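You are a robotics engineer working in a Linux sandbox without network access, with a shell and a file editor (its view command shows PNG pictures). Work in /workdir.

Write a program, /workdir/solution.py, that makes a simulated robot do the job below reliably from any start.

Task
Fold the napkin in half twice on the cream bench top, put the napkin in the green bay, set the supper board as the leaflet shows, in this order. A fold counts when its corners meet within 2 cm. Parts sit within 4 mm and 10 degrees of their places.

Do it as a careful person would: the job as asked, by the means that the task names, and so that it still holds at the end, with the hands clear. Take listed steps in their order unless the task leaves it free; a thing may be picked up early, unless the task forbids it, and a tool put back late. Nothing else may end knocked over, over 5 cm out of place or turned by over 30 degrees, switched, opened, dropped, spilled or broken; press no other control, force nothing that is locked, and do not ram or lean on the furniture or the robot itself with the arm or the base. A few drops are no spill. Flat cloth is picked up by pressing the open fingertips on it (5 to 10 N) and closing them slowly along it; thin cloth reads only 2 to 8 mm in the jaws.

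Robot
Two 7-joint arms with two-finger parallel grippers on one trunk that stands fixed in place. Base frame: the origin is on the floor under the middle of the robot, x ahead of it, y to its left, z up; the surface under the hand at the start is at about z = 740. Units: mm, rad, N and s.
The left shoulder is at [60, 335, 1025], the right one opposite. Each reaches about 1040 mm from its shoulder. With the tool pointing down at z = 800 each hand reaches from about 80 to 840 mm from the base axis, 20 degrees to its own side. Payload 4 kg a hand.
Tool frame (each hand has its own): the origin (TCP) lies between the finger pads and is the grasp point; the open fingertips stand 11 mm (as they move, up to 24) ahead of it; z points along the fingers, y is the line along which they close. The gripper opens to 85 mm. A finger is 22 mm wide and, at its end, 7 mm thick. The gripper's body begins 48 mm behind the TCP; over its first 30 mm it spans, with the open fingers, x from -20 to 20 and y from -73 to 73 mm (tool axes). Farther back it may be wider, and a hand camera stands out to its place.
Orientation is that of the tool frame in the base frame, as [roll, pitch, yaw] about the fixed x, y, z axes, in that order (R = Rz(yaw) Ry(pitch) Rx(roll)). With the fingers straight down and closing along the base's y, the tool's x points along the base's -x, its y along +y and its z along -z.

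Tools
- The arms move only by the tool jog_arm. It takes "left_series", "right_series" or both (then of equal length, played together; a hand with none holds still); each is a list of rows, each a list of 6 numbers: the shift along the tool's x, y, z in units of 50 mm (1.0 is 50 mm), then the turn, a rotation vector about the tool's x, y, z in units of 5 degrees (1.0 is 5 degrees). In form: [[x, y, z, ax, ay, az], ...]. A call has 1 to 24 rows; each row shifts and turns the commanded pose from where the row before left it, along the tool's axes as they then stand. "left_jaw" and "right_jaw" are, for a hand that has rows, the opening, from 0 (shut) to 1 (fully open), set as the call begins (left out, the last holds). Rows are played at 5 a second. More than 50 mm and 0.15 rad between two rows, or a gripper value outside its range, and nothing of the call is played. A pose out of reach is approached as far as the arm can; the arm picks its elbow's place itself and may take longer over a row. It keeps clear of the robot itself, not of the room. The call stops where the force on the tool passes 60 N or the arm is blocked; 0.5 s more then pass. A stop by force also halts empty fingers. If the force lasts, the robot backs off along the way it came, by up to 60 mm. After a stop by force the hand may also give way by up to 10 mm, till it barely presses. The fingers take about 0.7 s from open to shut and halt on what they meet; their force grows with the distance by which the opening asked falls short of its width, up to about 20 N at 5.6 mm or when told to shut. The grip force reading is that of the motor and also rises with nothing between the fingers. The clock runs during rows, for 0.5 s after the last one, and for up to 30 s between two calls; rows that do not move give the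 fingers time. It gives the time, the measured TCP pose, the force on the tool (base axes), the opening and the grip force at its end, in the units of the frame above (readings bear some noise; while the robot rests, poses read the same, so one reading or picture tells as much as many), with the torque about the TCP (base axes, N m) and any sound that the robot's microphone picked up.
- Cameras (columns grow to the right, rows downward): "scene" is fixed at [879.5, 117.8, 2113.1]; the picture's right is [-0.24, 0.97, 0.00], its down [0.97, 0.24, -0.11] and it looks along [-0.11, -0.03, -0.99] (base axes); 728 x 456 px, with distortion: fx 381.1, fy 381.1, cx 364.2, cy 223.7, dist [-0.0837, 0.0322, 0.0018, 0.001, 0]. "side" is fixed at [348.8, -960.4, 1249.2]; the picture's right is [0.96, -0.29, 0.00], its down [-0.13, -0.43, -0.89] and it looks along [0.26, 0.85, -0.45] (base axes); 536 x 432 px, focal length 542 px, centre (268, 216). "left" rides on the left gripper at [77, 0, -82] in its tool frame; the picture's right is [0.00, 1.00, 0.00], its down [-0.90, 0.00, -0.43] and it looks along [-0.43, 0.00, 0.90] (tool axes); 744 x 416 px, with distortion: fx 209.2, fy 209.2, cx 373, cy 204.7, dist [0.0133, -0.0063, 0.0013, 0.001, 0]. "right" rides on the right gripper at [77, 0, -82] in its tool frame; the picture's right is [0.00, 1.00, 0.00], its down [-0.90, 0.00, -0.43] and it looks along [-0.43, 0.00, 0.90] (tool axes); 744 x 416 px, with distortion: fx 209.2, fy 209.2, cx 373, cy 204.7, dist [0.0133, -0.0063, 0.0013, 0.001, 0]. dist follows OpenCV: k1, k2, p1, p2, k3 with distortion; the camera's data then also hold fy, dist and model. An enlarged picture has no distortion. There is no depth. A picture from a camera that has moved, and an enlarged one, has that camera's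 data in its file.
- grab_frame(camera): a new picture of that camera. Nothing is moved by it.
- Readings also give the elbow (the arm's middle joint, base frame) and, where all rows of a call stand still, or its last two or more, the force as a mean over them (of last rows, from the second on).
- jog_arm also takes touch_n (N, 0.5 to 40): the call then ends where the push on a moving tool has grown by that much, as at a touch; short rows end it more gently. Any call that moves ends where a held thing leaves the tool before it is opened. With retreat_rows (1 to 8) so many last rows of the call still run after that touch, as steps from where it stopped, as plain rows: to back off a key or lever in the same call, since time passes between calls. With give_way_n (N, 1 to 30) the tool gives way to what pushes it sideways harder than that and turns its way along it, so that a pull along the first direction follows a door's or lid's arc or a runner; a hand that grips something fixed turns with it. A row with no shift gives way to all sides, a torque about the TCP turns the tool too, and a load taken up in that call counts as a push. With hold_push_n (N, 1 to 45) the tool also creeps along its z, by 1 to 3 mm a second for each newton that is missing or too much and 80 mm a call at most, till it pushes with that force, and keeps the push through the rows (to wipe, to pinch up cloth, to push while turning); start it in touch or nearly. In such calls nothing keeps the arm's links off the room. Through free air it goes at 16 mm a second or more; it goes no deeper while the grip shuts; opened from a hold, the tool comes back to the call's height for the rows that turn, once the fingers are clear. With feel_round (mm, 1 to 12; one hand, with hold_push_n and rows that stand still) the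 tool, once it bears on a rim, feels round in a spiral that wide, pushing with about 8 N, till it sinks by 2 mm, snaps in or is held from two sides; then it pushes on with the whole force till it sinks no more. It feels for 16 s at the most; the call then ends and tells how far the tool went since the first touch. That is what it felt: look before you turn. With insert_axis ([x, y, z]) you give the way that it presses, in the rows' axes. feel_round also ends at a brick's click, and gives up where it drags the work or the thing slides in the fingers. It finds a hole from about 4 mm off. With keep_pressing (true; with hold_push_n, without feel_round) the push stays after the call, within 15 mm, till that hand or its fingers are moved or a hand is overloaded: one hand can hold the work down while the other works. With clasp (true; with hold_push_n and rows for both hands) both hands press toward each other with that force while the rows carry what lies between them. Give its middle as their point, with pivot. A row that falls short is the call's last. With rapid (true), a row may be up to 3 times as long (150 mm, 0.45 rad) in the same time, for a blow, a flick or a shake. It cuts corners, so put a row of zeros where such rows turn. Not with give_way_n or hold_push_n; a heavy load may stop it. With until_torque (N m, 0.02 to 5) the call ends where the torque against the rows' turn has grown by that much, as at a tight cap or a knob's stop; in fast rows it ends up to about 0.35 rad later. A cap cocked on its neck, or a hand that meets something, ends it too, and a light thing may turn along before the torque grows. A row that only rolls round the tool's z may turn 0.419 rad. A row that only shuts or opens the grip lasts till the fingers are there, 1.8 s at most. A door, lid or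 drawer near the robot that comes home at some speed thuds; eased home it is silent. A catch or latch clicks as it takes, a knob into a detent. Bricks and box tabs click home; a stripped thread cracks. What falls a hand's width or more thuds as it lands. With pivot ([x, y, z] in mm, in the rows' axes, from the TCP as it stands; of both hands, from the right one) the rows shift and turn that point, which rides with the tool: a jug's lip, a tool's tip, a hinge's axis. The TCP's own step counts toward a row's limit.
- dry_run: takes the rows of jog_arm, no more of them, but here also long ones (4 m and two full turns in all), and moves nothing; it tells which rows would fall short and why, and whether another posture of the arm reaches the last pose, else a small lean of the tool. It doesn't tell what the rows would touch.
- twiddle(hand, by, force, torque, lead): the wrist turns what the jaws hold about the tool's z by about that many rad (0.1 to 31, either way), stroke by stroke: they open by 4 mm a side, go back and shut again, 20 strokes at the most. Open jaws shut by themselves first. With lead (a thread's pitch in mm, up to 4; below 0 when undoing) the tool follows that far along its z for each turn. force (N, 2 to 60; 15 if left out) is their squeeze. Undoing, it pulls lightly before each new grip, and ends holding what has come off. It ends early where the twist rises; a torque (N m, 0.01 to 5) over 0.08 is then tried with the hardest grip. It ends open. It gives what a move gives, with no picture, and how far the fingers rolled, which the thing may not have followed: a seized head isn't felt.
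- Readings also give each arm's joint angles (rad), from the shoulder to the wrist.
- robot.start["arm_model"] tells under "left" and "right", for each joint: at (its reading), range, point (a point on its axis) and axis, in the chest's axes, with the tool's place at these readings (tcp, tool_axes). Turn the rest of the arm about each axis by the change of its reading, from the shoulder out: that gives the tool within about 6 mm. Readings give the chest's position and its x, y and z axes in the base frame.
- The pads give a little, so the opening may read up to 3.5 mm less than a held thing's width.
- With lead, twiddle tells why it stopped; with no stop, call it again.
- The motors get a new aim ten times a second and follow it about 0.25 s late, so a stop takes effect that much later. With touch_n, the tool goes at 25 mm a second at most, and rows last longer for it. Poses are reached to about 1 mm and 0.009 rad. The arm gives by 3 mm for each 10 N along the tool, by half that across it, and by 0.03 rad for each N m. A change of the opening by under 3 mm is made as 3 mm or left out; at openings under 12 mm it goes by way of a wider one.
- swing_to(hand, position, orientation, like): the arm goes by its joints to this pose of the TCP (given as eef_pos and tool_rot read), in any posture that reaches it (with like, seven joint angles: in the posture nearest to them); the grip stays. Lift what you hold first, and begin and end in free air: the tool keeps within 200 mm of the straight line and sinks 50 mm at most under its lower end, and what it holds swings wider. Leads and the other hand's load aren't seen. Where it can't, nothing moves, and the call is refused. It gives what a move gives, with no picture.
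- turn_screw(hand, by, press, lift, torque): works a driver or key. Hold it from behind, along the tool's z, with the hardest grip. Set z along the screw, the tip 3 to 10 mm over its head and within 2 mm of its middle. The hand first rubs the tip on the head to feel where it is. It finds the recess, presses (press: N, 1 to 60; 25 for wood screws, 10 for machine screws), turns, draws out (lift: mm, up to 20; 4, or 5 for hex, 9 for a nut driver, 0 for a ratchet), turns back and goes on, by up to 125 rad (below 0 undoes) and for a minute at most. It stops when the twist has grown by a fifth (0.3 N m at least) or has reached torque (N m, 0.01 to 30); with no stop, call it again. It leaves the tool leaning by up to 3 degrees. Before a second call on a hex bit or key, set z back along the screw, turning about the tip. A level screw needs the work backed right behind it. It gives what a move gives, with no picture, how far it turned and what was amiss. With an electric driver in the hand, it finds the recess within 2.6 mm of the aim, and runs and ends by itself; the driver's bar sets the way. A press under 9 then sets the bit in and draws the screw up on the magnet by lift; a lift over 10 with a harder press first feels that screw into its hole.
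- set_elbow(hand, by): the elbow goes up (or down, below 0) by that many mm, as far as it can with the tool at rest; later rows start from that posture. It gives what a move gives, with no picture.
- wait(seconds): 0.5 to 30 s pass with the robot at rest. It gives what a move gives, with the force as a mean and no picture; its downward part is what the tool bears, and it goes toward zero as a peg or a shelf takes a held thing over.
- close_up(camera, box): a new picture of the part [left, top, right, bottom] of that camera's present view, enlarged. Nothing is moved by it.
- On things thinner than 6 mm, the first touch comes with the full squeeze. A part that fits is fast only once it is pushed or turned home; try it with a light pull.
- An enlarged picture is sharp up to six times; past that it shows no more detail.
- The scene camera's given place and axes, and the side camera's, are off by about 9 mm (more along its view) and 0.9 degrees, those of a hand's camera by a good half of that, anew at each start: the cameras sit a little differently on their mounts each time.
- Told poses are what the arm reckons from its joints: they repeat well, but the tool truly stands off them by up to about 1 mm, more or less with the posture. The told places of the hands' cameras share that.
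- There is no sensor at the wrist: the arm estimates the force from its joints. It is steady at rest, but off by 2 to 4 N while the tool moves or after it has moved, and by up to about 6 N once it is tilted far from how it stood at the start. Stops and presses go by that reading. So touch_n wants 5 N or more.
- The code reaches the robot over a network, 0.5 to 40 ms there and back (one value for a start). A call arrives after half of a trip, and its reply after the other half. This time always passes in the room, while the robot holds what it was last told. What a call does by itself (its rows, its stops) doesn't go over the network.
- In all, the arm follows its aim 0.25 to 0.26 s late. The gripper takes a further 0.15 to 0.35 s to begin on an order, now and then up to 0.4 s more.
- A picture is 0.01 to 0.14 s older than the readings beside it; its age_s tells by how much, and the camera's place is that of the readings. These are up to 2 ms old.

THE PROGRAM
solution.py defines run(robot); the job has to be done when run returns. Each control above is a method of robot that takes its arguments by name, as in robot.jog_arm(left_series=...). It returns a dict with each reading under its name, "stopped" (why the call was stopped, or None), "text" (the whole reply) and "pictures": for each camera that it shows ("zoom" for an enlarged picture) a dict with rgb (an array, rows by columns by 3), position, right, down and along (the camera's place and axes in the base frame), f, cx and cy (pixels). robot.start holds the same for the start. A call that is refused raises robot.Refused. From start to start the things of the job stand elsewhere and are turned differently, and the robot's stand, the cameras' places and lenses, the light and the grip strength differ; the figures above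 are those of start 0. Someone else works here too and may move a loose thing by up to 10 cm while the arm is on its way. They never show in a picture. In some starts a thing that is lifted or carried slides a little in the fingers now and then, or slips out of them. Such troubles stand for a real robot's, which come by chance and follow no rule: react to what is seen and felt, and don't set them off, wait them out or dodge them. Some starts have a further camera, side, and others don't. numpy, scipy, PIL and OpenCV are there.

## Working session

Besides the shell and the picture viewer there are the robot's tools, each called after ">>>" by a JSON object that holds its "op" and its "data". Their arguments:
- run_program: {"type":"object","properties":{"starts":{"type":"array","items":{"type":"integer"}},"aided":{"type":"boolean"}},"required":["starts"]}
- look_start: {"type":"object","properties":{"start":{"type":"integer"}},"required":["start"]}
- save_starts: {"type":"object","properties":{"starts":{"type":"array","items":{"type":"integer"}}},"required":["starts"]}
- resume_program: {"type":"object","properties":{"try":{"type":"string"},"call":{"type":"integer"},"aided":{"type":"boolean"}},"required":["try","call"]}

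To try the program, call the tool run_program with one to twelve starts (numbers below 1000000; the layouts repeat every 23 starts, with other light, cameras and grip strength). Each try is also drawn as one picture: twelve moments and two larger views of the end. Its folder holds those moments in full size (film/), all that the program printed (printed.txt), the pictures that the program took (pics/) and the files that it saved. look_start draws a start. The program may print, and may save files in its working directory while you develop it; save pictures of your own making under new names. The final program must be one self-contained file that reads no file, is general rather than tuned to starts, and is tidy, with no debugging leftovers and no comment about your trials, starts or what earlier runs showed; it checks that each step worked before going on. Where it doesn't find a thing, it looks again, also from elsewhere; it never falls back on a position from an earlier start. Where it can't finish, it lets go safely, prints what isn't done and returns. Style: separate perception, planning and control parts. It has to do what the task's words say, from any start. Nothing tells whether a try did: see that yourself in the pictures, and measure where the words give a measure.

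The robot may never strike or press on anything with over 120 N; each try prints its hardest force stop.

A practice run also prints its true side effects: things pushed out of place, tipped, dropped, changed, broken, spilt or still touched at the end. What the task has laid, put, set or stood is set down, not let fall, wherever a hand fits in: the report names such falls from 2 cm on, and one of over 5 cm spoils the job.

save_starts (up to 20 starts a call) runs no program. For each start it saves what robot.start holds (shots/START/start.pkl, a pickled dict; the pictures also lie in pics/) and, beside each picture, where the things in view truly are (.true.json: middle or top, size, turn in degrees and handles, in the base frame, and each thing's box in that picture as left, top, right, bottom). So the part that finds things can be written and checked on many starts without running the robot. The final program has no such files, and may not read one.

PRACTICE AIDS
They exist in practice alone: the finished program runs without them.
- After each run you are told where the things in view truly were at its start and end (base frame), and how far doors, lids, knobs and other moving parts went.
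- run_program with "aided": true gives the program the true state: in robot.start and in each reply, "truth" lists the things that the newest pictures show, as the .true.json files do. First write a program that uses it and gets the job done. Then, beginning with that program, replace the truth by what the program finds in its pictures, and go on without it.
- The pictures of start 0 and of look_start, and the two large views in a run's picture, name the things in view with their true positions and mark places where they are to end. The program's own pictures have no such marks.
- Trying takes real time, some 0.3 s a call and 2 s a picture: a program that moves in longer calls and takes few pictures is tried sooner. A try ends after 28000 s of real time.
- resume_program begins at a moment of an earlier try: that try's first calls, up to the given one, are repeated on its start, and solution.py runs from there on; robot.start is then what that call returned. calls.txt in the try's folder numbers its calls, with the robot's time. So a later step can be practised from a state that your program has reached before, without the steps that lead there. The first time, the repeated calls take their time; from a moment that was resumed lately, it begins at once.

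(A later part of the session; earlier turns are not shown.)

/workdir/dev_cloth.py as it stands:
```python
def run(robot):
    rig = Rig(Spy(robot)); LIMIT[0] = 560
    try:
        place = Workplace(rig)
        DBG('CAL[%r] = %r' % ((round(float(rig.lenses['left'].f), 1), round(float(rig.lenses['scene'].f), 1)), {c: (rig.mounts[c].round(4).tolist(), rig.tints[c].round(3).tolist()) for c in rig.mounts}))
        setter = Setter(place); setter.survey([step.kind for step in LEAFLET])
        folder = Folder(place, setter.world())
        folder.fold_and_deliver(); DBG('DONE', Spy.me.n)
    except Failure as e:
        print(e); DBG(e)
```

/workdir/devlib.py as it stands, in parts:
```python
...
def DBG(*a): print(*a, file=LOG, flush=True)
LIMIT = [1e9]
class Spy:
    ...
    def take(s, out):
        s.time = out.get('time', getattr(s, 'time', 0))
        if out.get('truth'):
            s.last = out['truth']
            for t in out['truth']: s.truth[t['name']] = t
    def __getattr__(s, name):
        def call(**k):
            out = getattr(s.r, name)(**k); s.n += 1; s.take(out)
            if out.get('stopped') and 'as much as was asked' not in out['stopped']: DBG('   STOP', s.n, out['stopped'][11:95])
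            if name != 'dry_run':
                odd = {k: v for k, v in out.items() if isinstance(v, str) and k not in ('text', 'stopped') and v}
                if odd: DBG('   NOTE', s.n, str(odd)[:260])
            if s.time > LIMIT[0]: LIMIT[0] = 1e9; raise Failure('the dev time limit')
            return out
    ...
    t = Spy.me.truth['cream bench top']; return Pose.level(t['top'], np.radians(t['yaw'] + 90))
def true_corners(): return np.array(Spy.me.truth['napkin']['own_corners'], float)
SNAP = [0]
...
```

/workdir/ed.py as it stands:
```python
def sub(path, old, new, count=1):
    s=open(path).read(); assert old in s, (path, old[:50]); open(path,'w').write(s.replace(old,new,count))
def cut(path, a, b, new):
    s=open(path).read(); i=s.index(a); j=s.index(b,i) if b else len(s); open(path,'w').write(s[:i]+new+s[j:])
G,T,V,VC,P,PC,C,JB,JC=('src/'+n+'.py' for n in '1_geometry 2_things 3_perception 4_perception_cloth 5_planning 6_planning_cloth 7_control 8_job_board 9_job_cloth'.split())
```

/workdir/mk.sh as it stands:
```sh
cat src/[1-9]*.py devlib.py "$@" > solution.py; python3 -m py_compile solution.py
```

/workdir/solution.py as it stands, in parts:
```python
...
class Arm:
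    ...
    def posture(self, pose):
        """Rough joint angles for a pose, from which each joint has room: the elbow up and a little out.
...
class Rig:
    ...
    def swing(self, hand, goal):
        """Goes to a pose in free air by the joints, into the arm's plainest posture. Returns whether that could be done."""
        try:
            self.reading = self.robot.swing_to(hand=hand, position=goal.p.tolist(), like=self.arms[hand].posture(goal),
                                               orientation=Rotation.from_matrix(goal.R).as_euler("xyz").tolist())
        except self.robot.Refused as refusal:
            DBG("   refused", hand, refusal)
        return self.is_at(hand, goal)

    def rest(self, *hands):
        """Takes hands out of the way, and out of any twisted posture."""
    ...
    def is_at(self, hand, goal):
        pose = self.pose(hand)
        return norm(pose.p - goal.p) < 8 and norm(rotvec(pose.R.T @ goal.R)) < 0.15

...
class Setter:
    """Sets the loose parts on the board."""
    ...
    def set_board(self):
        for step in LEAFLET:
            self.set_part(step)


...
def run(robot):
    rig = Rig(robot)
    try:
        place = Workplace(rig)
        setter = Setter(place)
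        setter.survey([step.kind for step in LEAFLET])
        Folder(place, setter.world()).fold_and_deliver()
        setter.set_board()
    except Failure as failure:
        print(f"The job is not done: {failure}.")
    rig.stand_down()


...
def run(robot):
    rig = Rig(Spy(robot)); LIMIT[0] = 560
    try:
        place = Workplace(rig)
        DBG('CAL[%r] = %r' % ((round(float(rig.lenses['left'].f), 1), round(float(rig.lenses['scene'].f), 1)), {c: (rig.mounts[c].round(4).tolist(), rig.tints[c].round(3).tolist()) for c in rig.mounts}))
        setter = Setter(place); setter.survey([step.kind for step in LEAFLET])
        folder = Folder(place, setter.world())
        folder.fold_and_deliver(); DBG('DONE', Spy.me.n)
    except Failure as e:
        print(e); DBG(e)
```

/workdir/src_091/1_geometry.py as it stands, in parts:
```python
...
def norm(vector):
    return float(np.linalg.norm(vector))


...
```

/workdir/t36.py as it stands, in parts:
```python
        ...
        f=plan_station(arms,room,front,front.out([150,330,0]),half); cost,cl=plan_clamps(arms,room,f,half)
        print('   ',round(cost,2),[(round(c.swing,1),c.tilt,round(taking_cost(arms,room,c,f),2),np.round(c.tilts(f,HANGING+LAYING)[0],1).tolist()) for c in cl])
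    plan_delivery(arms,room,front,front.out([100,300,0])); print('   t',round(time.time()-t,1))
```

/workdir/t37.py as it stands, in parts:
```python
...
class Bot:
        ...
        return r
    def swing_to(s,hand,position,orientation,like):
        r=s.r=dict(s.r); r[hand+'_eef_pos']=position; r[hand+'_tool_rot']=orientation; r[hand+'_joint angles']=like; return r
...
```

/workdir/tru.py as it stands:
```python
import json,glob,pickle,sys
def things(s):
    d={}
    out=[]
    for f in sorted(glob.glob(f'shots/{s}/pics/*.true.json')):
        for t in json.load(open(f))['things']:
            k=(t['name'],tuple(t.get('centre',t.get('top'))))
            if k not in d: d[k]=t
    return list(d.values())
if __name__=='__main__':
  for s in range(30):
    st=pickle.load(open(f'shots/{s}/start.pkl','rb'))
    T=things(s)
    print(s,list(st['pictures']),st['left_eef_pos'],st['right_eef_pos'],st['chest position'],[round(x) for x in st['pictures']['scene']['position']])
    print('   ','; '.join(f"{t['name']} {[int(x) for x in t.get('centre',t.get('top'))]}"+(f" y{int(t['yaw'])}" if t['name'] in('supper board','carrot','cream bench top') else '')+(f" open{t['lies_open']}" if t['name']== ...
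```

```bash
cd /workdir && sed -i 's/plan_delivery(arms/plan_deliveries(arms/; s/HANGING+LAYING/HANGING+DRAPING+LAYING/' t36.py && python3 - <<'E'
s=open('t37.py').read()
s=s.replace("    def swing_to(","    def dry_run(s,**k):\n        assert all(len(v)<=24 for v in k.values()); print('dry',[(len(v),round(sum(50*norm(r[:3]) for r in v)),round(sum(np.radians(5)*norm(r[3:]) for r in v),1)) for v in k.values()]); return {'text':'ok'}\n    def swing_to(")
open('t37.py','w').write(s)
E
python3 t36.py 1 20 5 19 0 10 7 2>&1 | cut -c1-330; sh mk.sh dev_cloth.py; python3 t37.py 1 | tail -22 | cut -c1-200
```

```text
== 1 [array([-211.,  165.]), array([-681., -311.])]
  station 157 234.0 [1.2, 1.1, 1.2, 2.3, 3.7, 5.1, 6.6, 8.6, 10.2, 12.7, 15.1, 18.6]
    0.86 [(-0.3, 0.25, 0.05, [0.3, 0.5, 1.2, 1.2, 1.2, 1.0, 0.7, 0.7, 0.7, 0.7]), (0.7, 0.55, 0.65, [0.4, 0.5, 1.2, 1.2, 1.2, 1.0, 0.6, 0.7, 0.7, 0.7])]
  station 75 172.0 [3.1, 2.0, 1.8, 2.5, 3.7, 5.5, 6.0, 7.5, 8.9, 10.6, 12.0, 13.7, 16.0, 17.3, 18.5, 22.1, 26.2, 32.4, 38.6, 46.6]
    1.69 [(-0.8, 0.55, 0.74, [0.4, 0.5, 1.2, 1.2, 1.2, 1.0, 0.7, 0.7, 0.7, 0.7]), (0.8, 0.55, 0.74, [0.4, 0.5, 1.2, 1.2, 1.2, 1.0, 0.5, 0.6, 0.7, 0.7])]
  delivery [('l', 0.92, -1, -0.6, 0.25, 379, -45), ('l', 1.22, 1, -0.6, 0.25, 379, -45), ('l', 1.58, -1, -0.1, 0.25, 459, 45), ('l', 1.88, 1, -0.1, 0.25, 459, 45), ('l', 2.17, -1, -0.1, 0.25, 459, -135)]
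   t 2.1
== 20 [array([-211.,  116.]), array([-681., -360.])]
  station 157 214.0 [1.9, 2.9, 4.9, 5.9, 7.4, 9.1, 11.1, 13.2, 14.7, 17.6, 19.9, 22.9]
    1.45 [(-0.2, 0.25, 0.02, [0.3, 0.5, 1.2, 1.2, 1.2, 1.0, 0.7, 0.7, 0.7, 0.7]), (0.8, 0.7, 1.03, [0.4, 0.5, 1.2, 1.2, 1.2, 1.0, 0.4, 0.6, 0.7, 0.7])]
  station 75 132.0 [2.5, 3.1, 4.6, 5.8, 6.5, 7.9, 9.7, 11.8, 12.6, 15.1, 16.6, 17.4, 19.4, 23.8, 28.2, 33.2, 40.5, 48.1, 57.4, 68.7]
    2.01 [(-0.8, 0.55, 0.74, [0.4, 0.5, 1.2, 1.2, 1.2, 1.0, 0.7, 0.7, 0.7, 0.7]), (0.8, 0.7, 1.03, [0.4, 0.5, 1.2, 1.2, 1.2, 1.0, 0.4, 0.6, 0.7, 0.7])]
  delivery [('l', 0.81, -1, -0.6, 0.25, 339, -45), ('l', 1.11, 1, -0.6, 0.25, 339, -45), ('l', 1.18, -1, -0.5, 0.25, 379, 45), ('l', 1.48, 1, -0.5, 0.25, 379, 45), ('l', 2.03, -1, -0.1, 0.25, 459, -135)]
   t 1.7
== 5 [array([-731.,  251.]), array([-266., -226.])]
  station 157 285.0 [0.5, 0.4, 0.3, 0.3, 0.4, 0.4, 0.5, 0.7, 2.5, 4.0]
    0.18 [(-0.1, 0.25, 0.01, [0.3, 0.5, 1.2, 1.2, 1.1, 0.9, 0.6, 0.7, 0.7, 0.7]), (0.1, 0.25, 0.01, [0.3, 0.5, 1.2, 1.2, 1.2, 1.0, 0.7, 0.7, 0.7, 0.7])]
  station 75 363.0 [2.4, 2.0, 1.4, 1.2, 1.1, 0.8, 0.7, 0.7, 0.7, 0.7, 0.6, 0.7, 0.7, 0.8, 0.8, 0.9, 2.1, 2.8, 5.3]
    0.54 [(-0.1, 0.25, 0.01, [0.3, 0.5, 1.2, 1.2, 1.1, 0.9, 0.6, 0.7, 0.7, 0.7]), (0.8, 0.25, 0.38, [0.4, 0.5, 1.2, 1.2, 1.2, 1.0, 0.7, 0.7, 0.7, 0.7])]
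  delivery [('r', 0.1, 1, 0.1, 0.25, 330, -45), ('r', 0.37, 1, 0.1, 0.25, 330, 45), ('r', 0.4, -1, 0.1, 0.25, 330, -45), ('r', 0.67, -1, 0.1, 0.25, 330, 45), ('r', 1.4, 1, 0.4, 0.25, 290, -135)]
   t 1.5
== 19 [array([-681.,  252.]), array([-217., -225.])]
  station 157 337.0 [0.4, 0.2, 0.1, 0.2, 0.2, 1.1, 1.8, 3.3]
    0.05 [(-0.1, 0.25, 0.01, [0.3, 0.5, 1.2, 1.2, 1.2, 1.0, 0.7, 0.7, 0.7, 0.7]), (0.1, 0.25, 0.01, [0.3, 0.5, 1.2, 1.2, 1.2, 1.0, 0.7, 0.7, 0.7, 0.7])]
  station 75 315.0 [1.0, 0.7, 0.5, 0.5, 0.5, 0.4, 0.4, 0.5, 0.5, 0.5, 0.5, 0.6, 0.6, 1.1, 2.1, 3.5]
    0.33 [(-0.4, 0.25, 0.1, [0.3, 0.5, 1.2, 1.2, 1.2, 1.0, 0.7, 0.7, 0.7, 0.7]), (0.6, 0.25, 0.22, [0.3, 0.5, 1.2, 1.2, 1.2, 1.0, 0.7, 0.7, 0.7, 0.7])]
  delivery [('r', 0.14, 1, 0.1, 0.25, 341, -45), ('r', 0.44, -1, 0.1, 0.25, 341, -45), ('r', 0.51, 1, 0.1, 0.25, 341, 45), ('r', 0.81, -1, 0.1, 0.25, 341, 45), ('r', 1.23, 1, 0.4, 0.25, 301, -135)]
   t 1.3
== 0 [array([-430.,  205.]), array([-431., -466.])]
  station 157 322.0 [0.5, 0.3, 0.2, 0.2, 0.2, 0.2, 0.3, 1.6, 2.0, 4.0]
    0.06 [(-0.1, 0.25, 0.01, [0.3, 0.5, 1.2, 1.2, 1.2, 1.0, 0.7, 0.7, 0.7, 0.7]), (0.3, 0.25, 0.05, [0.3, 0.5, 1.2, 1.2, 1.2, 1.0, 0.7, 0.7, 0.7, 0.7])]
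  station 75 300.0 [0.8, 0.6, 0.4, 0.4, 0.4, 0.4, 0.4, 0.4, 0.4, 0.5, 0.7, 0.9, 2.4, 4.2, 6.9, 13.0, 21.2, 31.8]
    0.32 [(-0.5, 0.25, 0.15, [0.3, 0.5, 1.2, 1.2, 1.2, 1.0, 0.7, 0.7, 0.7, 0.7]), (0.5, 0.25, 0.15, [0.3, 0.5, 1.2, 1.2, 1.2, 1.0, 0.7, 0.7, 0.7, 0.7])]
  delivery [('r', 0.15, 1, 0.4, 0.25, 226, -45), ('l', 0.31, -1, -0.3, 0.25, 346, -45), ('r', 0.38, 1, 0.4, 0.25, 226, 45), ('l', 0.44, -1, -0.5, 0.25, 266, 45), ('r', 0.45, -1, 0.4, 0.25, 226, -45)]
   t 1.5
== 10 [array([-431.,  305.]), array([-433., -365.])]
  station 157 331.0 [0.6, 0.4, 0.3, 0.2, 0.2, 0.2, 0.2, 0.2, 0.4, 1.6, 2.7]
    0.06 [(-0.3, 0.25, 0.05, [0.3, 0.5, 1.2, 1.2, 1.2, 1.0, 0.7, 0.7, 0.7, 0.7]), (0.1, 0.25, 0.01, [0.3, 0.5, 1.2, 1.2, 1.2, 1.0, 0.7, 0.7, 0.7, 0.7])]
  station 75 349.0 [1.1, 0.8, 0.6, 0.6, 0.6, 0.5, 0.5, 0.5, 0.4, 0.4, 0.4, 0.4, 0.4, 0.5, 0.6, 0.9, 0.9, 2.2, 3.7]
    0.32 [(-0.5, 0.25, 0.15, [0.3, 0.5, 1.2, 1.2, 1.2, 1.0, 0.7, 0.7, 0.7, 0.7]), (0.5, 0.25, 0.15, [0.3, 0.5, 1.2, 1.2, 1.2, 1.0, 0.7, 0.7, 0.7, 0.7])]
  delivery [('r', 0.06, 1, 0.1, 0.25, 235, -45), ('r', 0.24, 1, 0.1, 0.25, 235, 45), ('r', 0.36, -1, 0.1, 0.25, 235, -45), ('r', 0.54, -1, 0.1, 0.25, 235, 45), ('l', 1.32, -1, -0.7, 0.25, 315, 45)]
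   t 1.6
== 7 [array([-429.,  405.]), array([-433., -264.])]
  station 157 330.0 [1.1, 0.8, 0.7, 0.6, 0.7, 0.5, 1.0, 1.8, 2.6, 2.4, 3.6]
    0.41 [(-0.5, 0.4, 0.33, [0.3, 0.7, 1.2, 1.2, 1.2, 1.0, 0.7, 0.7, 0.7, 0.7]), (0.1, 0.25, 0.01, [0.3, 0.5, 1.2, 1.2, 1.2, 1.0, 0.7, 0.7, 0.7, 0.7])]
  station 75 368.0 [1.4, 1.2, 1.1, 1.1, 1.0, 0.9, 0.9, 0.8, 0.8, 0.7, 0.7, 0.7, 0.8, 0.8, 0.9, 1.8, 3.0, 2.8, 3.8]
    0.59 [(-0.6, 0.4, 0.41, [0.3, 0.7, 1.2, 1.2, 1.2, 1.0, 0.7, 0.7, 0.7, 0.7]), (0.4, 0.25, 0.1, [0.3, 0.5, 1.2, 1.2, 1.2, 1.0, 0.7, 0.7, 0.7, 0.7])]
  delivery [('r', 0.05, 1, 0.1, 0.25, 314, -45), ('r', 0.05, 1, 0.1, 0.25, 314, 45), ('r', 0.35, -1, 0.1, 0.25, 314, -45), ('r', 0.35, -1, 0.1, 0.25, 314, 45), ('l', 1.42, -1, -0.5, 0.55, 474, 45)]
   t 1.8

FOLD2 82 [1. 2.] 
  delivery [('l', 0.98, -1, -0.6, 0.25, -42, -45), ('l', 1.27, 1, -0.7, 0.25, -122, -45), ('l', 1.63, -1, -0.1, 0.25, 78, 45), ('l', 1.93, 1, -0.1, 0.25, 78, 45), ('l', 2.24, -1, -0.1, 0.25, 78, -135)
dry [(15, 1584, 1.7)]
   dry ok
  slide {'left': [[109, -208], [73, -42]]}
   press 0.0 [(array([0., 0., 2.]), [0.0, 0.0, 0.0], 0)]

  diamond 92 0 0 0 
   over left [-2.74, 0.8, -0.4, 1.8, 1.39, 1.0, 0.0]
   shut [(2.1, array([ 0., -0.,  0.]), [0.0, 0.0, 0.0])]  
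   over bay 2.1 0 [-2.74, 0.8, -0.4, 1.8, 1.39, 1.0, 0.0]  
   at (0, 22, 0.9) [(0, 2.1)]
   bedded  
   at (-45, 130, 0.9) [(0, 20.0)]

  in bay 112 [24.5 -0.5] 0 2 2 
  slide {'left': [[240, -475], [240, -450]]}
   press 0.0 [(array([  0.,  -0., -10.]), [0.0, 0.0, 0.0], 0)]

  in bay 119 [0.5 1. ] 0 -21 2 
mock done 3
```

```bash
cd /workdir && cat src/3_perception.py
```

```text
# ======================================================================================
# Perception
# ======================================================================================

LEVER = 200.0   # turns are fitted as arcs at this radius, so that all unknowns are in mm


class View:
    """An undistorted picture, with its camera's place corrected and its colour cast removed."""

    def __init__(self, picture, mount, tint):
        axes = np.array([picture[key] for key in ("right", "down", "along")]).T
        self.told = Pose(np.array(picture["position"], float), rot(rotvec(axes)))
        self.f = picture["f"]
        self.centre = np.array([picture["cx"], picture["cy"]])
        self.rgb = np.asarray(picture["rgb"], np.float32)
        soft = cv2.GaussianBlur(self.rgb + 6, (0, 0), 1.0)
        self.red = np.log(soft[..., 0] / soft[..., 1]) - np.float32(tint[0])
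        self.yellow = np.log(soft[..., 1] / soft[..., 2]) - np.float32(tint[1])
        self.light = np.log(soft.mean(2))
        self.remount(mount)

    def remount(self, mount):
        self.eye = self.told @ Pose(mount[:3], rot(mount[3:6] / LEVER))

    def project(self, points):
        local = self.eye.into(points)
        return self.centre + self.f * local[..., :2] / np.maximum(local[..., 2:], 1.0)

    def rays(self, pixels):
        pixels = np.asarray(pixels, float)
        ones = np.ones(pixels.shape[:-1] + (1,))
        return np.concatenate([(pixels - self.centre) / self.f, ones], -1) @ self.eye.R.T

    def ground(self, pixels, z):
        """Where the rays of these pixels pass the height z."""
        rays = self.rays(pixels)
        reach = (z - self.eye.p[2]) / np.minimum(rays[..., 2], -0.05)
        return self.eye.p + rays * reach[..., None]

    def pixel_size(self, point):
        return self.eye.into(point)[2] / self.f

    def sample(self, image, points):
        """The image at a two-dimensional array of points; nan outside the picture."""
        pixels = np.clip(self.project(points), -9, 9999).astype(np.float32)
        return cv2.remap(np.asarray(image, np.float32), pixels[..., 0], pixels[..., 1],
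                         cv2.INTER_LINEAR, borderValue=np.nan)

    def mask(self, colour):
        red, yellow = self.red, self.yellow
        if colour == "orange":
            mask = (red > 0.36) & (yellow > 0.4) & (yellow < 2.3 * red) & (red + yellow > 0.9)
        elif colour == "gold":
            mask = (yellow > 0.45) & (yellow > 2.4 * red) & (red > 0)
        elif colour == "green":
            mask = red < -0.15
        elif colour == "red":
            mask = (red > 0.55) & (yellow < 0.25) | (red > 0.33) & (yellow < 0.02)
        elif colour == "filling":
            size = int(17 * self.f / (self.eye.p[2] - TOP - 20)) | 1
            crust, shine = (cv2.morphologyEx(image, cv2.MORPH_CLOSE, np.ones((size, size), np.uint8),
                                             borderType=cv2.BORDER_CONSTANT, borderValue=0)
                            for image in (yellow, self.light))
            darker = shine - self.light
            mask = (crust > 0.33) & (red > -0.07) & (darker > np.where(yellow < 0.6 * crust, 0.2, 0.55))
        else:
            mask = (red > 0.2) & (red < 0.55) & (yellow < 0.95 * red) & (yellow > -0.12)
        return mask.astype(np.uint8)


def grid(frame, half_x, half_y, step):
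    """Points on a frame's xy plane; the first index runs along x, the second along y."""
    xs, ys = (np.arange(-half + step / 2, half, step) for half in (half_x, half_y))
    x, y = np.meshgrid(xs, ys, indexing="ij")
    return frame.out(np.dstack([x, y, np.zeros_like(x)]))


def disc(diameter):
    size = 2 * int(diameter / 2) + 1
    return cv2.getStructuringElement(cv2.MORPH_ELLIPSE, (size, size))


# ---------------------------------------------------------------- bench and board

def find_board(view):
    """The rough pose of the board from its square green bay, or None."""
    best, best_area = None, 0.8 * (2 * BAY_HALF) ** 2
    for contour in cv2.findContours(view.mask("green"), cv2.RETR_EXTERNAL, cv2.CHAIN_APPROX_NONE)[0]:
        outline = view.ground(contour[:, 0], TOP + DECK + 5)[:, :2].astype(np.float32)
        middle, sides, degrees = cv2.minAreaRect(outline)
        area = cv2.contourArea(outline)
        if area > best_area and max(abs(side - 2 * BAY_HALF) for side in sides) < 22:
            best, best_area = (middle, np.radians(degrees)), area
    if best is None:
        return None

    def wood(yaw):
        points = grid(Pose.level(above(best[0]) + 205 * toward(yaw), yaw, DECK), 90, 90, 10)
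        red, yellow = view.sample(view.red, points), view.sample(view.yellow, points)
        return np.mean((red > 0.15) & (red < 0.5) & (yellow > 0.19))

    yaw = max(best[1] + np.arange(4) * np.pi / 2, key=wood)
    if wood(yaw) < 0.45:
        return None
    return Pose.level(above(best[0]) - BAY_MIDDLE[0] * toward(yaw), yaw)


def bench_colour(view, board):
    """The usual colour round the board, which is that of the bench top."""
    points = grid(board, 380, 260, 8)
    local = np.abs(board.into(points))
    outside = (local[..., 0] > BOARD_HALF[0] + 20) | (local[..., 1] > BOARD_HALF[1] + 20)
    red, yellow, light = (view.sample(image, points)[outside]
                          for image in (view.red, view.yellow, view.light))
    usable = light > np.nanmedian(light) - 0.25
    colours = np.c_[red[usable], yellow[usable]]
    colour = np.median(colours, 0)
    for reach in (0.08, 0.04, 0.03):
        near = np.abs(colours - colour).max(1) < reach
        colour = colours[near].mean(0) if near.any() else colour
    return colour


def find_bench(view, board):
    """The bench's frame: x points away from the robot across the top, y along it."""
    red, yellow = bench_colour(view, board)
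    cream = ((np.abs(cv2.GaussianBlur(view.red, (0, 0), 1.2) - red) < 0.045)
             & (np.abs(cv2.GaussianBlur(view.yellow, (0, 0), 1.2) - yellow) < 0.05))

    def best_at(yaw, step):
        points = grid(Pose.level(board.p, yaw), 700, 1150, step)
        votes = np.nan_to_num(view.sample(cream, points) - 0.5)
        votes[np.all(np.abs(board.into(points)[..., :2]) < BOARD_HALF, -1)] = 0.5
        size = tuple(int(round(side / step)) for side in BENCH_SIZE[::-1])
        score = cv2.boxFilter(votes, -1, size, borderType=cv2.BORDER_CONSTANT)
        index = np.unravel_index(np.argmax(score), score.shape)
        shift = [-step / 2 * (1 - count % 2) for count in size[::-1]] + [0]
        return score[index], Pose.level(points[index] + spin(yaw) @ shift, yaw)

    yaws = bearing(board.p) + np.radians(np.arange(-90, 90, 3))
    rough = max((best_at(yaw, 15) for yaw in yaws), key=lambda found: found[0])[1]
    yaws = rough.yaw + np.radians(np.arange(-3, 3.1, 0.5))
    return max((best_at(yaw, 5) for yaw in yaws), key=lambda found: found[0])[1]


def board_edges():
    """Rows of x, y, outward normal, upper and lower height along the board's upright faces."""
    rows = []

    def circle(x, y, radius, sign):
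        for normal in lathe(((1, 0),), 40)[:, :2]:
            rows.append([*([x, y] + radius * normal), *(sign * normal), DECK + RIM - 0.4, DECK])

    def box(x, y, half, sign, upper, lower, sides=((1, 0), (0, 1), (-1, 0), (0, -1))):
        for normal in np.array(sides):
            count = int(np.abs(normal[::-1]) @ half / 3.5)
            for along in np.linspace(-0.85, 0.85, count):
                rows.append([*([x, y] + (normal + along * normal[::-1]) * half),
                             *(sign * normal), upper, lower])

    for x, y, radius in SEAT_RINGS:
        circle(x, y, radius, -1)
        circle(x, y, radius + 3.4, 1)
    box(*SLOT[:2], np.array(SLOT[2:]), -1, DECK + RIM - 0.5, DECK)
    box(*SLOT[:2], np.array(SLOT[2:]) + 3, 1, DECK + RIM - 0.5, DECK)
    box(*BAY_MIDDLE[:2], np.full(2, BAY_HALF), -1, BAY_WALL - 1.5, DECK)
    box(*BAY_MIDDLE[:2], np.full(2, BAY_HALF + 5.7), 1, BAY_WALL - 1.5, DECK, ((1, 0),))
    box(0, 0, np.array(BOARD_HALF), 1, DECK - 2, 0.7)
    return np.array(rows)


BOARD_EDGES = board_edges()


def edge_points(view, board, edges):
    """Where these faces end against the paler surface beside them, and their normals."""
    points = board.out(edges[:, [0, 1, 4]])
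    normals = np.c_[edges[:, 2:4], np.zeros(len(edges))] @ board.R.T
    facing = ((view.told.p - points) * normals).sum(1) > 0
    points[facing, 2] = TOP + edges[facing, 5]
    return points, normals


def snap_edges(view, board, reach):
    """The board's edges that show within reach of where they should, and their pixels."""
    points, normals = edge_points(view, board, BOARD_EDGES)
    steps, step = np.linspace(-reach, reach, 31, retstep=True)
    profile = view.sample(view.red, points[:, None] + normals[:, None] * steps[:, None])
    half = max(1, int(round(0.6 / step)))
    drop = np.nan_to_num(profile[:, :-2 * half] - profile[:, 2 * half:])
    index = drop[:, 1:-1].argmax(1) + 1
    before, peak, after = (drop[np.arange(len(drop)), index + k] for k in (-1, 0, 1))
    fine = np.clip((before - after) / (2 * (before - 2 * peak + after) - 1e-9), -1, 1)
    found = (np.isfinite(profile).all(1) & (peak > 0.04) & (peak >= np.maximum(before, after))
             & (profile.max(1) > 0.2) & (profile.max(1) < 0.6))
    pixels = view.project(points + normals * (steps[index + half] + fine * step)[:, None])
    return BOARD_EDGES[found], pixels[found]


def fit_board(views, board, mount, reaches, free_board=True, free_mount=False):
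    """Fits the board's pose, the camera's mount, or both to the edges in these views.

    Returns the board, the mount and how many edge points agree with them.
    """
    state = np.r_[board.p[:2], board.yaw * LEVER, mount]
    free = np.r_[[free_board] * 3, [free_mount] * 6]
    agree = 0

    def apply(values):
        state[free] = values
        for view in views:
            view.remount(state[3:])
        return Pose.level(state[:2], state[2] / LEVER)

    def misses(values, matches):
        pose, out = apply(values), []
        for view, (edges, pixels) in zip(views, matches):
            points, normals = edge_points(view, pose, edges)
            out.append(((view.ground(pixels, points[:, 2]) - points) * normals).sum(1))
        return np.concatenate(out)

    for reach in reaches:
        board = apply(state[free])
        matches = [snap_edges(view, board, reach) for view in views]
        if sum(len(edges) for edges, _ in matches) < 40:
            return board, state[3:], 0
        fit = least_squares(misses, state[free], args=(matches,), loss="cauchy",
                            f_scale=reach / 6, max_nfev=10)
        board, agree = apply(fit.x), int(np.sum(np.abs(fit.fun) < 0.5))
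    return board, state[3:], agree


# ---------------------------------------------------------------- loose parts

COMPASS = lathe(((1, 0),), 48)[:, :2]


@dataclass
class Blob:
    """A patch of one colour: how far it extends each way, in pixels."""
    extent: np.ndarray
    middle: np.ndarray
    area: float
    fill: float


def blobs(view, kind):
    """The patches of a kind's colour in a view; scraps that lie close together count as one."""
    pixel = (view.eye.p[2] - TOP) / view.f
    mask = cv2.morphologyEx(view.mask(kind.colour), cv2.MORPH_OPEN, disc(min(5, 1.2 / pixel)))
    count, labels, boxes, _ = cv2.connectedComponentsWithStats(cv2.dilate(mask, disc(kind.gap / pixel)))
    found = []
    for label in range(1, count):
        if boxes[label, cv2.CC_STAT_AREA] * pixel ** 2 < 100:
            continue
        pixels = cv2.findNonZero(mask * (labels == label))
        hull = cv2.convexHull(pixels)
        moments = cv2.moments(hull)
        if moments["m00"] * pixel ** 2 > 80:
            found.append(Blob((hull[:, 0] @ COMPASS.T).max(0) + 0.5,
                              np.array([moments["m10"], moments["m01"]]) / moments["m00"],
                              moments["m00"], min(1.0, len(pixels) / moments["m00"])))
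    return found


def nudged(kind, pose, motions, amounts):
    """The pose after so much of each motion: a shift and a turn about the part's middle."""
    twist = amounts @ motions
    middle, turn = pose.out(kind.pieces[0].mean(0)), rot(twist[3:] / 50)
    return Pose(middle + turn @ (pose.p - middle) + twist[:3], turn @ pose.R)


def fit_blob(view, kind, pose, blob, motions):
    """Moves a part till its patch holds the blob snugly. Returns the pose and the misfit."""
    scale = view.pixel_size(pose.out(kind.pieces[0].mean(0)))

    def misses(amounts):
        points = nudged(kind, pose, motions, amounts).out(kind.pieces[0])
        beyond = ((view.project(points) @ COMPASS.T).max(0) - blob.extent) * scale
        return np.r_[np.where(beyond > 0, np.log1p(np.abs(beyond)), beyond), 0.01 * amounts]

    fit = least_squares(misses, np.zeros(len(motions)), max_nfev=20)
    return nudged(kind, pose, motions, fit.x), float(np.mean(np.abs(fit.fun)))


def outline(view, points, count=60):
    """Evenly spaced points on the outline of a convex set, and its outward normals there."""
    pixels = view.project(points)
    ring = cv2.convexHull(pixels.astype(np.float32), returnPoints=False)[:, 0]
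    ring = np.r_[ring, ring[0]]
    sides = np.diff(pixels[ring], axis=0)
    ends = np.r_[0, np.cumsum(np.linalg.norm(sides, axis=1) + 1e-9)]
    spots = (np.arange(count) + 0.5) / count * ends[-1]
    side = np.searchsorted(ends, spots) - 1
    share = ((spots - ends[side]) / np.diff(ends)[side])[:, None]
    normals = sides[side][:, ::-1] * [1, -1] / np.diff(ends)[side, None]
    return points[ring[side]] * (1 - share) + points[ring[side + 1]] * share, normals


def snap_outlines(view, kind, pose, reach):
    """Points of the part's outlines, their normals, and the strongest edge near each."""
    points, normals = map(np.vstack, zip(*(outline(view, pose.out(piece)) for piece in kind.pieces)))
    scale = view.pixel_size(points.mean(0))
    steps, step = np.linspace(-1, 1, 25, retstep=True)
    span = max(reach / scale, 2.5) + 1
    probes = (view.project(points)[:, None] + normals[:, None] * span * steps[:, None]).astype(np.float32)
    half = max(1, int(round(1 / (span * step))))
    change = 0
    for image in (view.light, view.red, view.yellow):
        profile = cv2.remap(image, probes[..., 0], probes[..., 1], cv2.INTER_LINEAR, borderValue=np.nan)
        change = change + np.nan_to_num(profile[:, 2 * half:] - profile[:, :-2 * half]) ** 2
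    change = np.sqrt(change)
    index = change[:, 1:-1].argmax(1) + 1
    before, peak, after = (change[np.arange(len(change)), index + k] for k in (-1, 0, 1))
    fine = np.clip((before - after) / (2 * (before - 2 * peak + after) - 1e-9), -1, 1)
    found = (peak > 0.045) & (peak >= np.maximum(before, after))
    pixels = view.project(points) + normals * (span * (steps[index + half] + fine * step))[:, None]
    return pose.into(points[found]), normals[found], pixels[found], len(points)


def fit_outlines(view, kind, pose, motions, reaches=(2.5, 1.5, 1.0)):
    """Moves a part till its outlines lie on the picture's edges."""
    scale = view.pixel_size(pose.out(kind.pieces[0].mean(0)))
    support = 0.0
    for reach in reaches:
        local, normals, pixels, count = snap_outlines(view, kind, pose, reach)
        if len(local) < 15:
            return Part(kind, pose)

        def misses(amounts):
            points = nudged(kind, pose, motions, amounts).out(local)
            return np.r_[((view.project(points) - pixels) * normals).sum(1) * scale, 0.02 * amounts]

        fit = least_squares(misses, np.zeros(len(motions)), loss="cauchy",
                            f_scale=max(reach / 4, scale / 2), max_nfev=12)
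        pose = nudged(kind, pose, motions, fit.x)
        support = np.sum(np.abs(fit.fun[:len(local)]) < 0.4 + 0.7 * scale) / count
    return Part(kind, pose, float(support))


def star_turn(view, kind, pose):
    """The turn of a starred part about its z that its stars show, and how clearly they do."""
    radius, height, point = kind.star
    circles = lathe([(radius + offset, height) for offset in (-1, 0, 1)], 120).reshape(3, 120, 3)
    level = view.sample(view.yellow, pose.out(circles)).mean(0)
    if np.isnan(level).mean() > 0.3:
        return 0.0, 0.0
    count = round(2 * np.pi / kind.period)
    wave = np.nan_to_num(level - np.nanmean(level)) @ np.exp(2j * np.pi * count * np.arange(120) / 120)
    return wrap(np.angle(wave) / count - point, kind.period), abs(wave) / 60


def resting_motions(kind):
    return np.eye(6)[[0, 1, 5] if kind is CARROT else [0, 1]]


def sliding_motions(kind, tool):
    """How a part can move between a tool's fingers."""
    shifts = np.c_[tool.R.T, np.zeros((3, 3))]
    return shifts if kind is CLEMENTINE else np.vstack([shifts, np.r_[0, 0, 0, tool.R[:, 1]]])


def surround(part, margin):
    """Points that enclose a part with this much to spare."""
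    return part.pose.out(np.vstack(part.kind.pieces))[::4, None] + lathe(((margin, 0),), 4)


def shows_colour(view, part):
    """Whether the picture has the part's colour where the part is thought to be."""
    hull = cv2.convexHull(view.project(part.pose.out(part.kind.pieces[0])).round().astype(np.int32))
    inside = cv2.fillConvexPoly(np.zeros(view.red.shape, np.uint8), hull, 1) > 0
    return inside.any() and view.mask(part.kind.colour)[inside].mean() > 0.3 * part.kind.fill[0]


def track_part(view, part, motions):
    """Follows a part that may have moved a little, or a good deal, since it was last seen."""
    kind = part.kind
    best = fit_outlines(view, kind, part.pose, motions)
    if best.support < 0.75:
        for blob in blobs(view, kind):
            pose, misfit = fit_blob(view, kind, part.pose, blob, motions)
            if misfit < 1.5 and norm(pose.p - part.pose.p) < 25:
                best = max(best, fit_outlines(view, kind, pose, motions), key=lambda fit: fit.support)
    return best if best.support > (0.35 if shows_colour(view, best) else 0.65) else None


def with_star_turn(view, part):
    """A resting part turned as its stars show, or None if it should have stars and shows none."""
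    if part is None or not part.kind.star:
        return part
    turn, clarity = star_turn(view, part.kind, part.pose)
    return replace(part, pose=Pose(part.pose.p, part.pose.R @ spin(turn))) if clarity > 0.07 else None


def floor_height(board, point):
    """The height of the surface under a point."""
    return DECK if np.all(np.abs(board.into(point)[:2]) < BOARD_HALF) else 0.0


def find_parts(view, board):
    """The parts that rest the right way up on the bench or the board."""
    found = []
    for kind in KINDS:
        patch, motions = kind.pieces[0], resting_motions(kind)
        for blob in blobs(view, kind):
            height = floor_height(board, view.ground(blob.middle, TOP + DECK / 2 + patch[:, 2].mean()))
            spot = view.ground(blob.middle, TOP + height + patch[:, 2].mean())
            yaws = [0.0]
            if kind is CARROT:
                widths = blob.extent + np.roll(blob.extent, len(COMPASS) // 2)
                ahead = view.ground(blob.middle + 9 * COMPASS[np.argmax(widths)], spot[2])
                yaws = bearing(ahead - spot) + np.array([0, np.pi])
            guesses = [Pose.level(spot, yaw, height) for yaw in yaws]
            model = view.project(guesses[0].out(patch)).astype(np.float32)
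            share = blob.area / max(cv2.contourArea(cv2.convexHull(model)), 1)
            if not (kind.fill[0] <= blob.fill <= kind.fill[1] and 0.5 < share < 1.35):
                continue
            pose, misfit = min((fit_blob(view, kind, guess, blob, motions) for guess in guesses),
                               key=lambda pair: pair[1])
            if misfit < 1.0 + 0.5 * view.pixel_size(spot):
                found.append(with_star_turn(view, fit_outlines(view, kind, pose, motions)))
    return [part for part in found if part and part.support > part.kind.proof]
```

```bash
cd /workdir && python3 - <<'E'
from ed import *
cut(C,"        try:\n            self.reading = self.robot.swing_to","        return self.is_at(hand, goal)\n\n    def rest",'''        with suppress(self.robot.Refused):
            self.reading = self.robot.swing_to(hand=hand, position=goal.p.tolist(), like=self.arms[hand].posture(goal),
                                               orientation=Rotation.from_matrix(goal.R).as_euler("xyz").tolist())
''')
s=open('devlib.py').read()
s=s.replace("            out = getattr(s.r, name)(**k); s.n += 1; s.take(out)\n","""            try: out = getattr(s.r, name)(**k)
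            except s.Refused as e: DBG('   refused', name, k.get('hand', ''), str(e)[:150]); raise
            s.n += 1; s.take(out)
""")
s=s.replace("def true_corners(): return np.array(Spy.me.truth['napkin']['own_corners'], float)","def true_corners(): return np.array(Spy.me.truth['napkin']['own_corners'], float) if 'napkin' in Spy.me.truth else np.zeros((4, 3))")
open('devlib.py','w').write(s)
open('dev_full.py','w').write('''plain_run = run
def run(robot):
    LIMIT[0] = 1500
    plain_run(Spy(robot)); DBG('END', Spy.me.n, Spy.me.time)
''')
open('final.py','w').write('''# builds the tidy solution.py
import glob,ast,builtins,re
text=''.join(open(f).read() for f in sorted(glob.glob('src/[1-9]*.py')))
text='\\n'.join(l for l in text.split('\\n') if not l.strip().startswith('DBG(')).rstrip('\\n')+'\\n'
tree=ast.parse(text)
stores={n.id for n in ast.walk(tree) if isinstance(n,ast.Name) and not isinstance(n.ctx,ast.Load)}
stores|={n.name for n in ast.walk(tree) if isinstance(n,(ast.FunctionDef,ast.ClassDef))}|{n.arg for n in ast.walk(tree) if isinstance(n,ast.arg)}
stores|={(a.asname or a.name) for n in ast.walk(tree) if isinstance(n,(ast.Import,ast.ImportFrom)) for a in n.names}|{n.name for n in ast.walk(tree) if isinstance(n,ast.ExceptHandler)}
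loads={n.id for n in ast.walk(tree) if isinstance(n,ast.Name) and isinstance(n.ctx,ast.Load)}
attrs={n.attr for n in ast.walk(tree) if isinstance(n,ast.Attribute) and isinstance(n.ctx,ast.Load)}
print('undefined',loads-stores-set(dir(builtins)))
print('unused',{s for s in stores-loads-attrs if s and not s.startswith('_')}-{'run'})
for f in ast.walk(tree):
    if isinstance(f,ast.FunctionDef):
        st={n.id for n in ast.walk(f) if isinstance(n,ast.Name) and isinstance(n.ctx,ast.Store)}|{a.arg for a in f.args.args}
        ld={n.id for n in ast.walk(f) if isinstance(n,ast.Name) and isinstance(n.ctx,ast.Load)}
        if st-ld-{'_','self'}: print('  unused in',f.name,st-ld-{'_','self'})
print('lines',text.count('\\n'),'longest',max(map(len,text.split('\\n'))))
open('solution.py','w').write(text)
''')
sub(JC,"""        setter = Setter(place)
""","""        DBG('CAL[%r] = %r' % ((round(float(rig.lenses['left'].f), 1), round(float(rig.lenses['scene'].f), 1)), {c: (rig.mounts[c].round(4).tolist(), rig.tints[c].round(3).tolist()) for c in rig.mounts}))
        setter = Setter(place)
""")
sub(JC,"""        setter.set_board()
""","""        DBG("DONE", Spy.me.n, Spy.me.time)
        setter.set_board()
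""")
sub(JC,"""        print(f"The job is not done: {failure}.")
""","""        print(f"The job is not done: {failure}.")
        DBG("the job failed:", failure)
""")
E
python3 final.py; sh mk.sh dev_full.py; python3 -c "import ast;ast.parse(open('solution.py').read())"
```

```text
undefined set()
unused set()
lines 2432 longest 138
```

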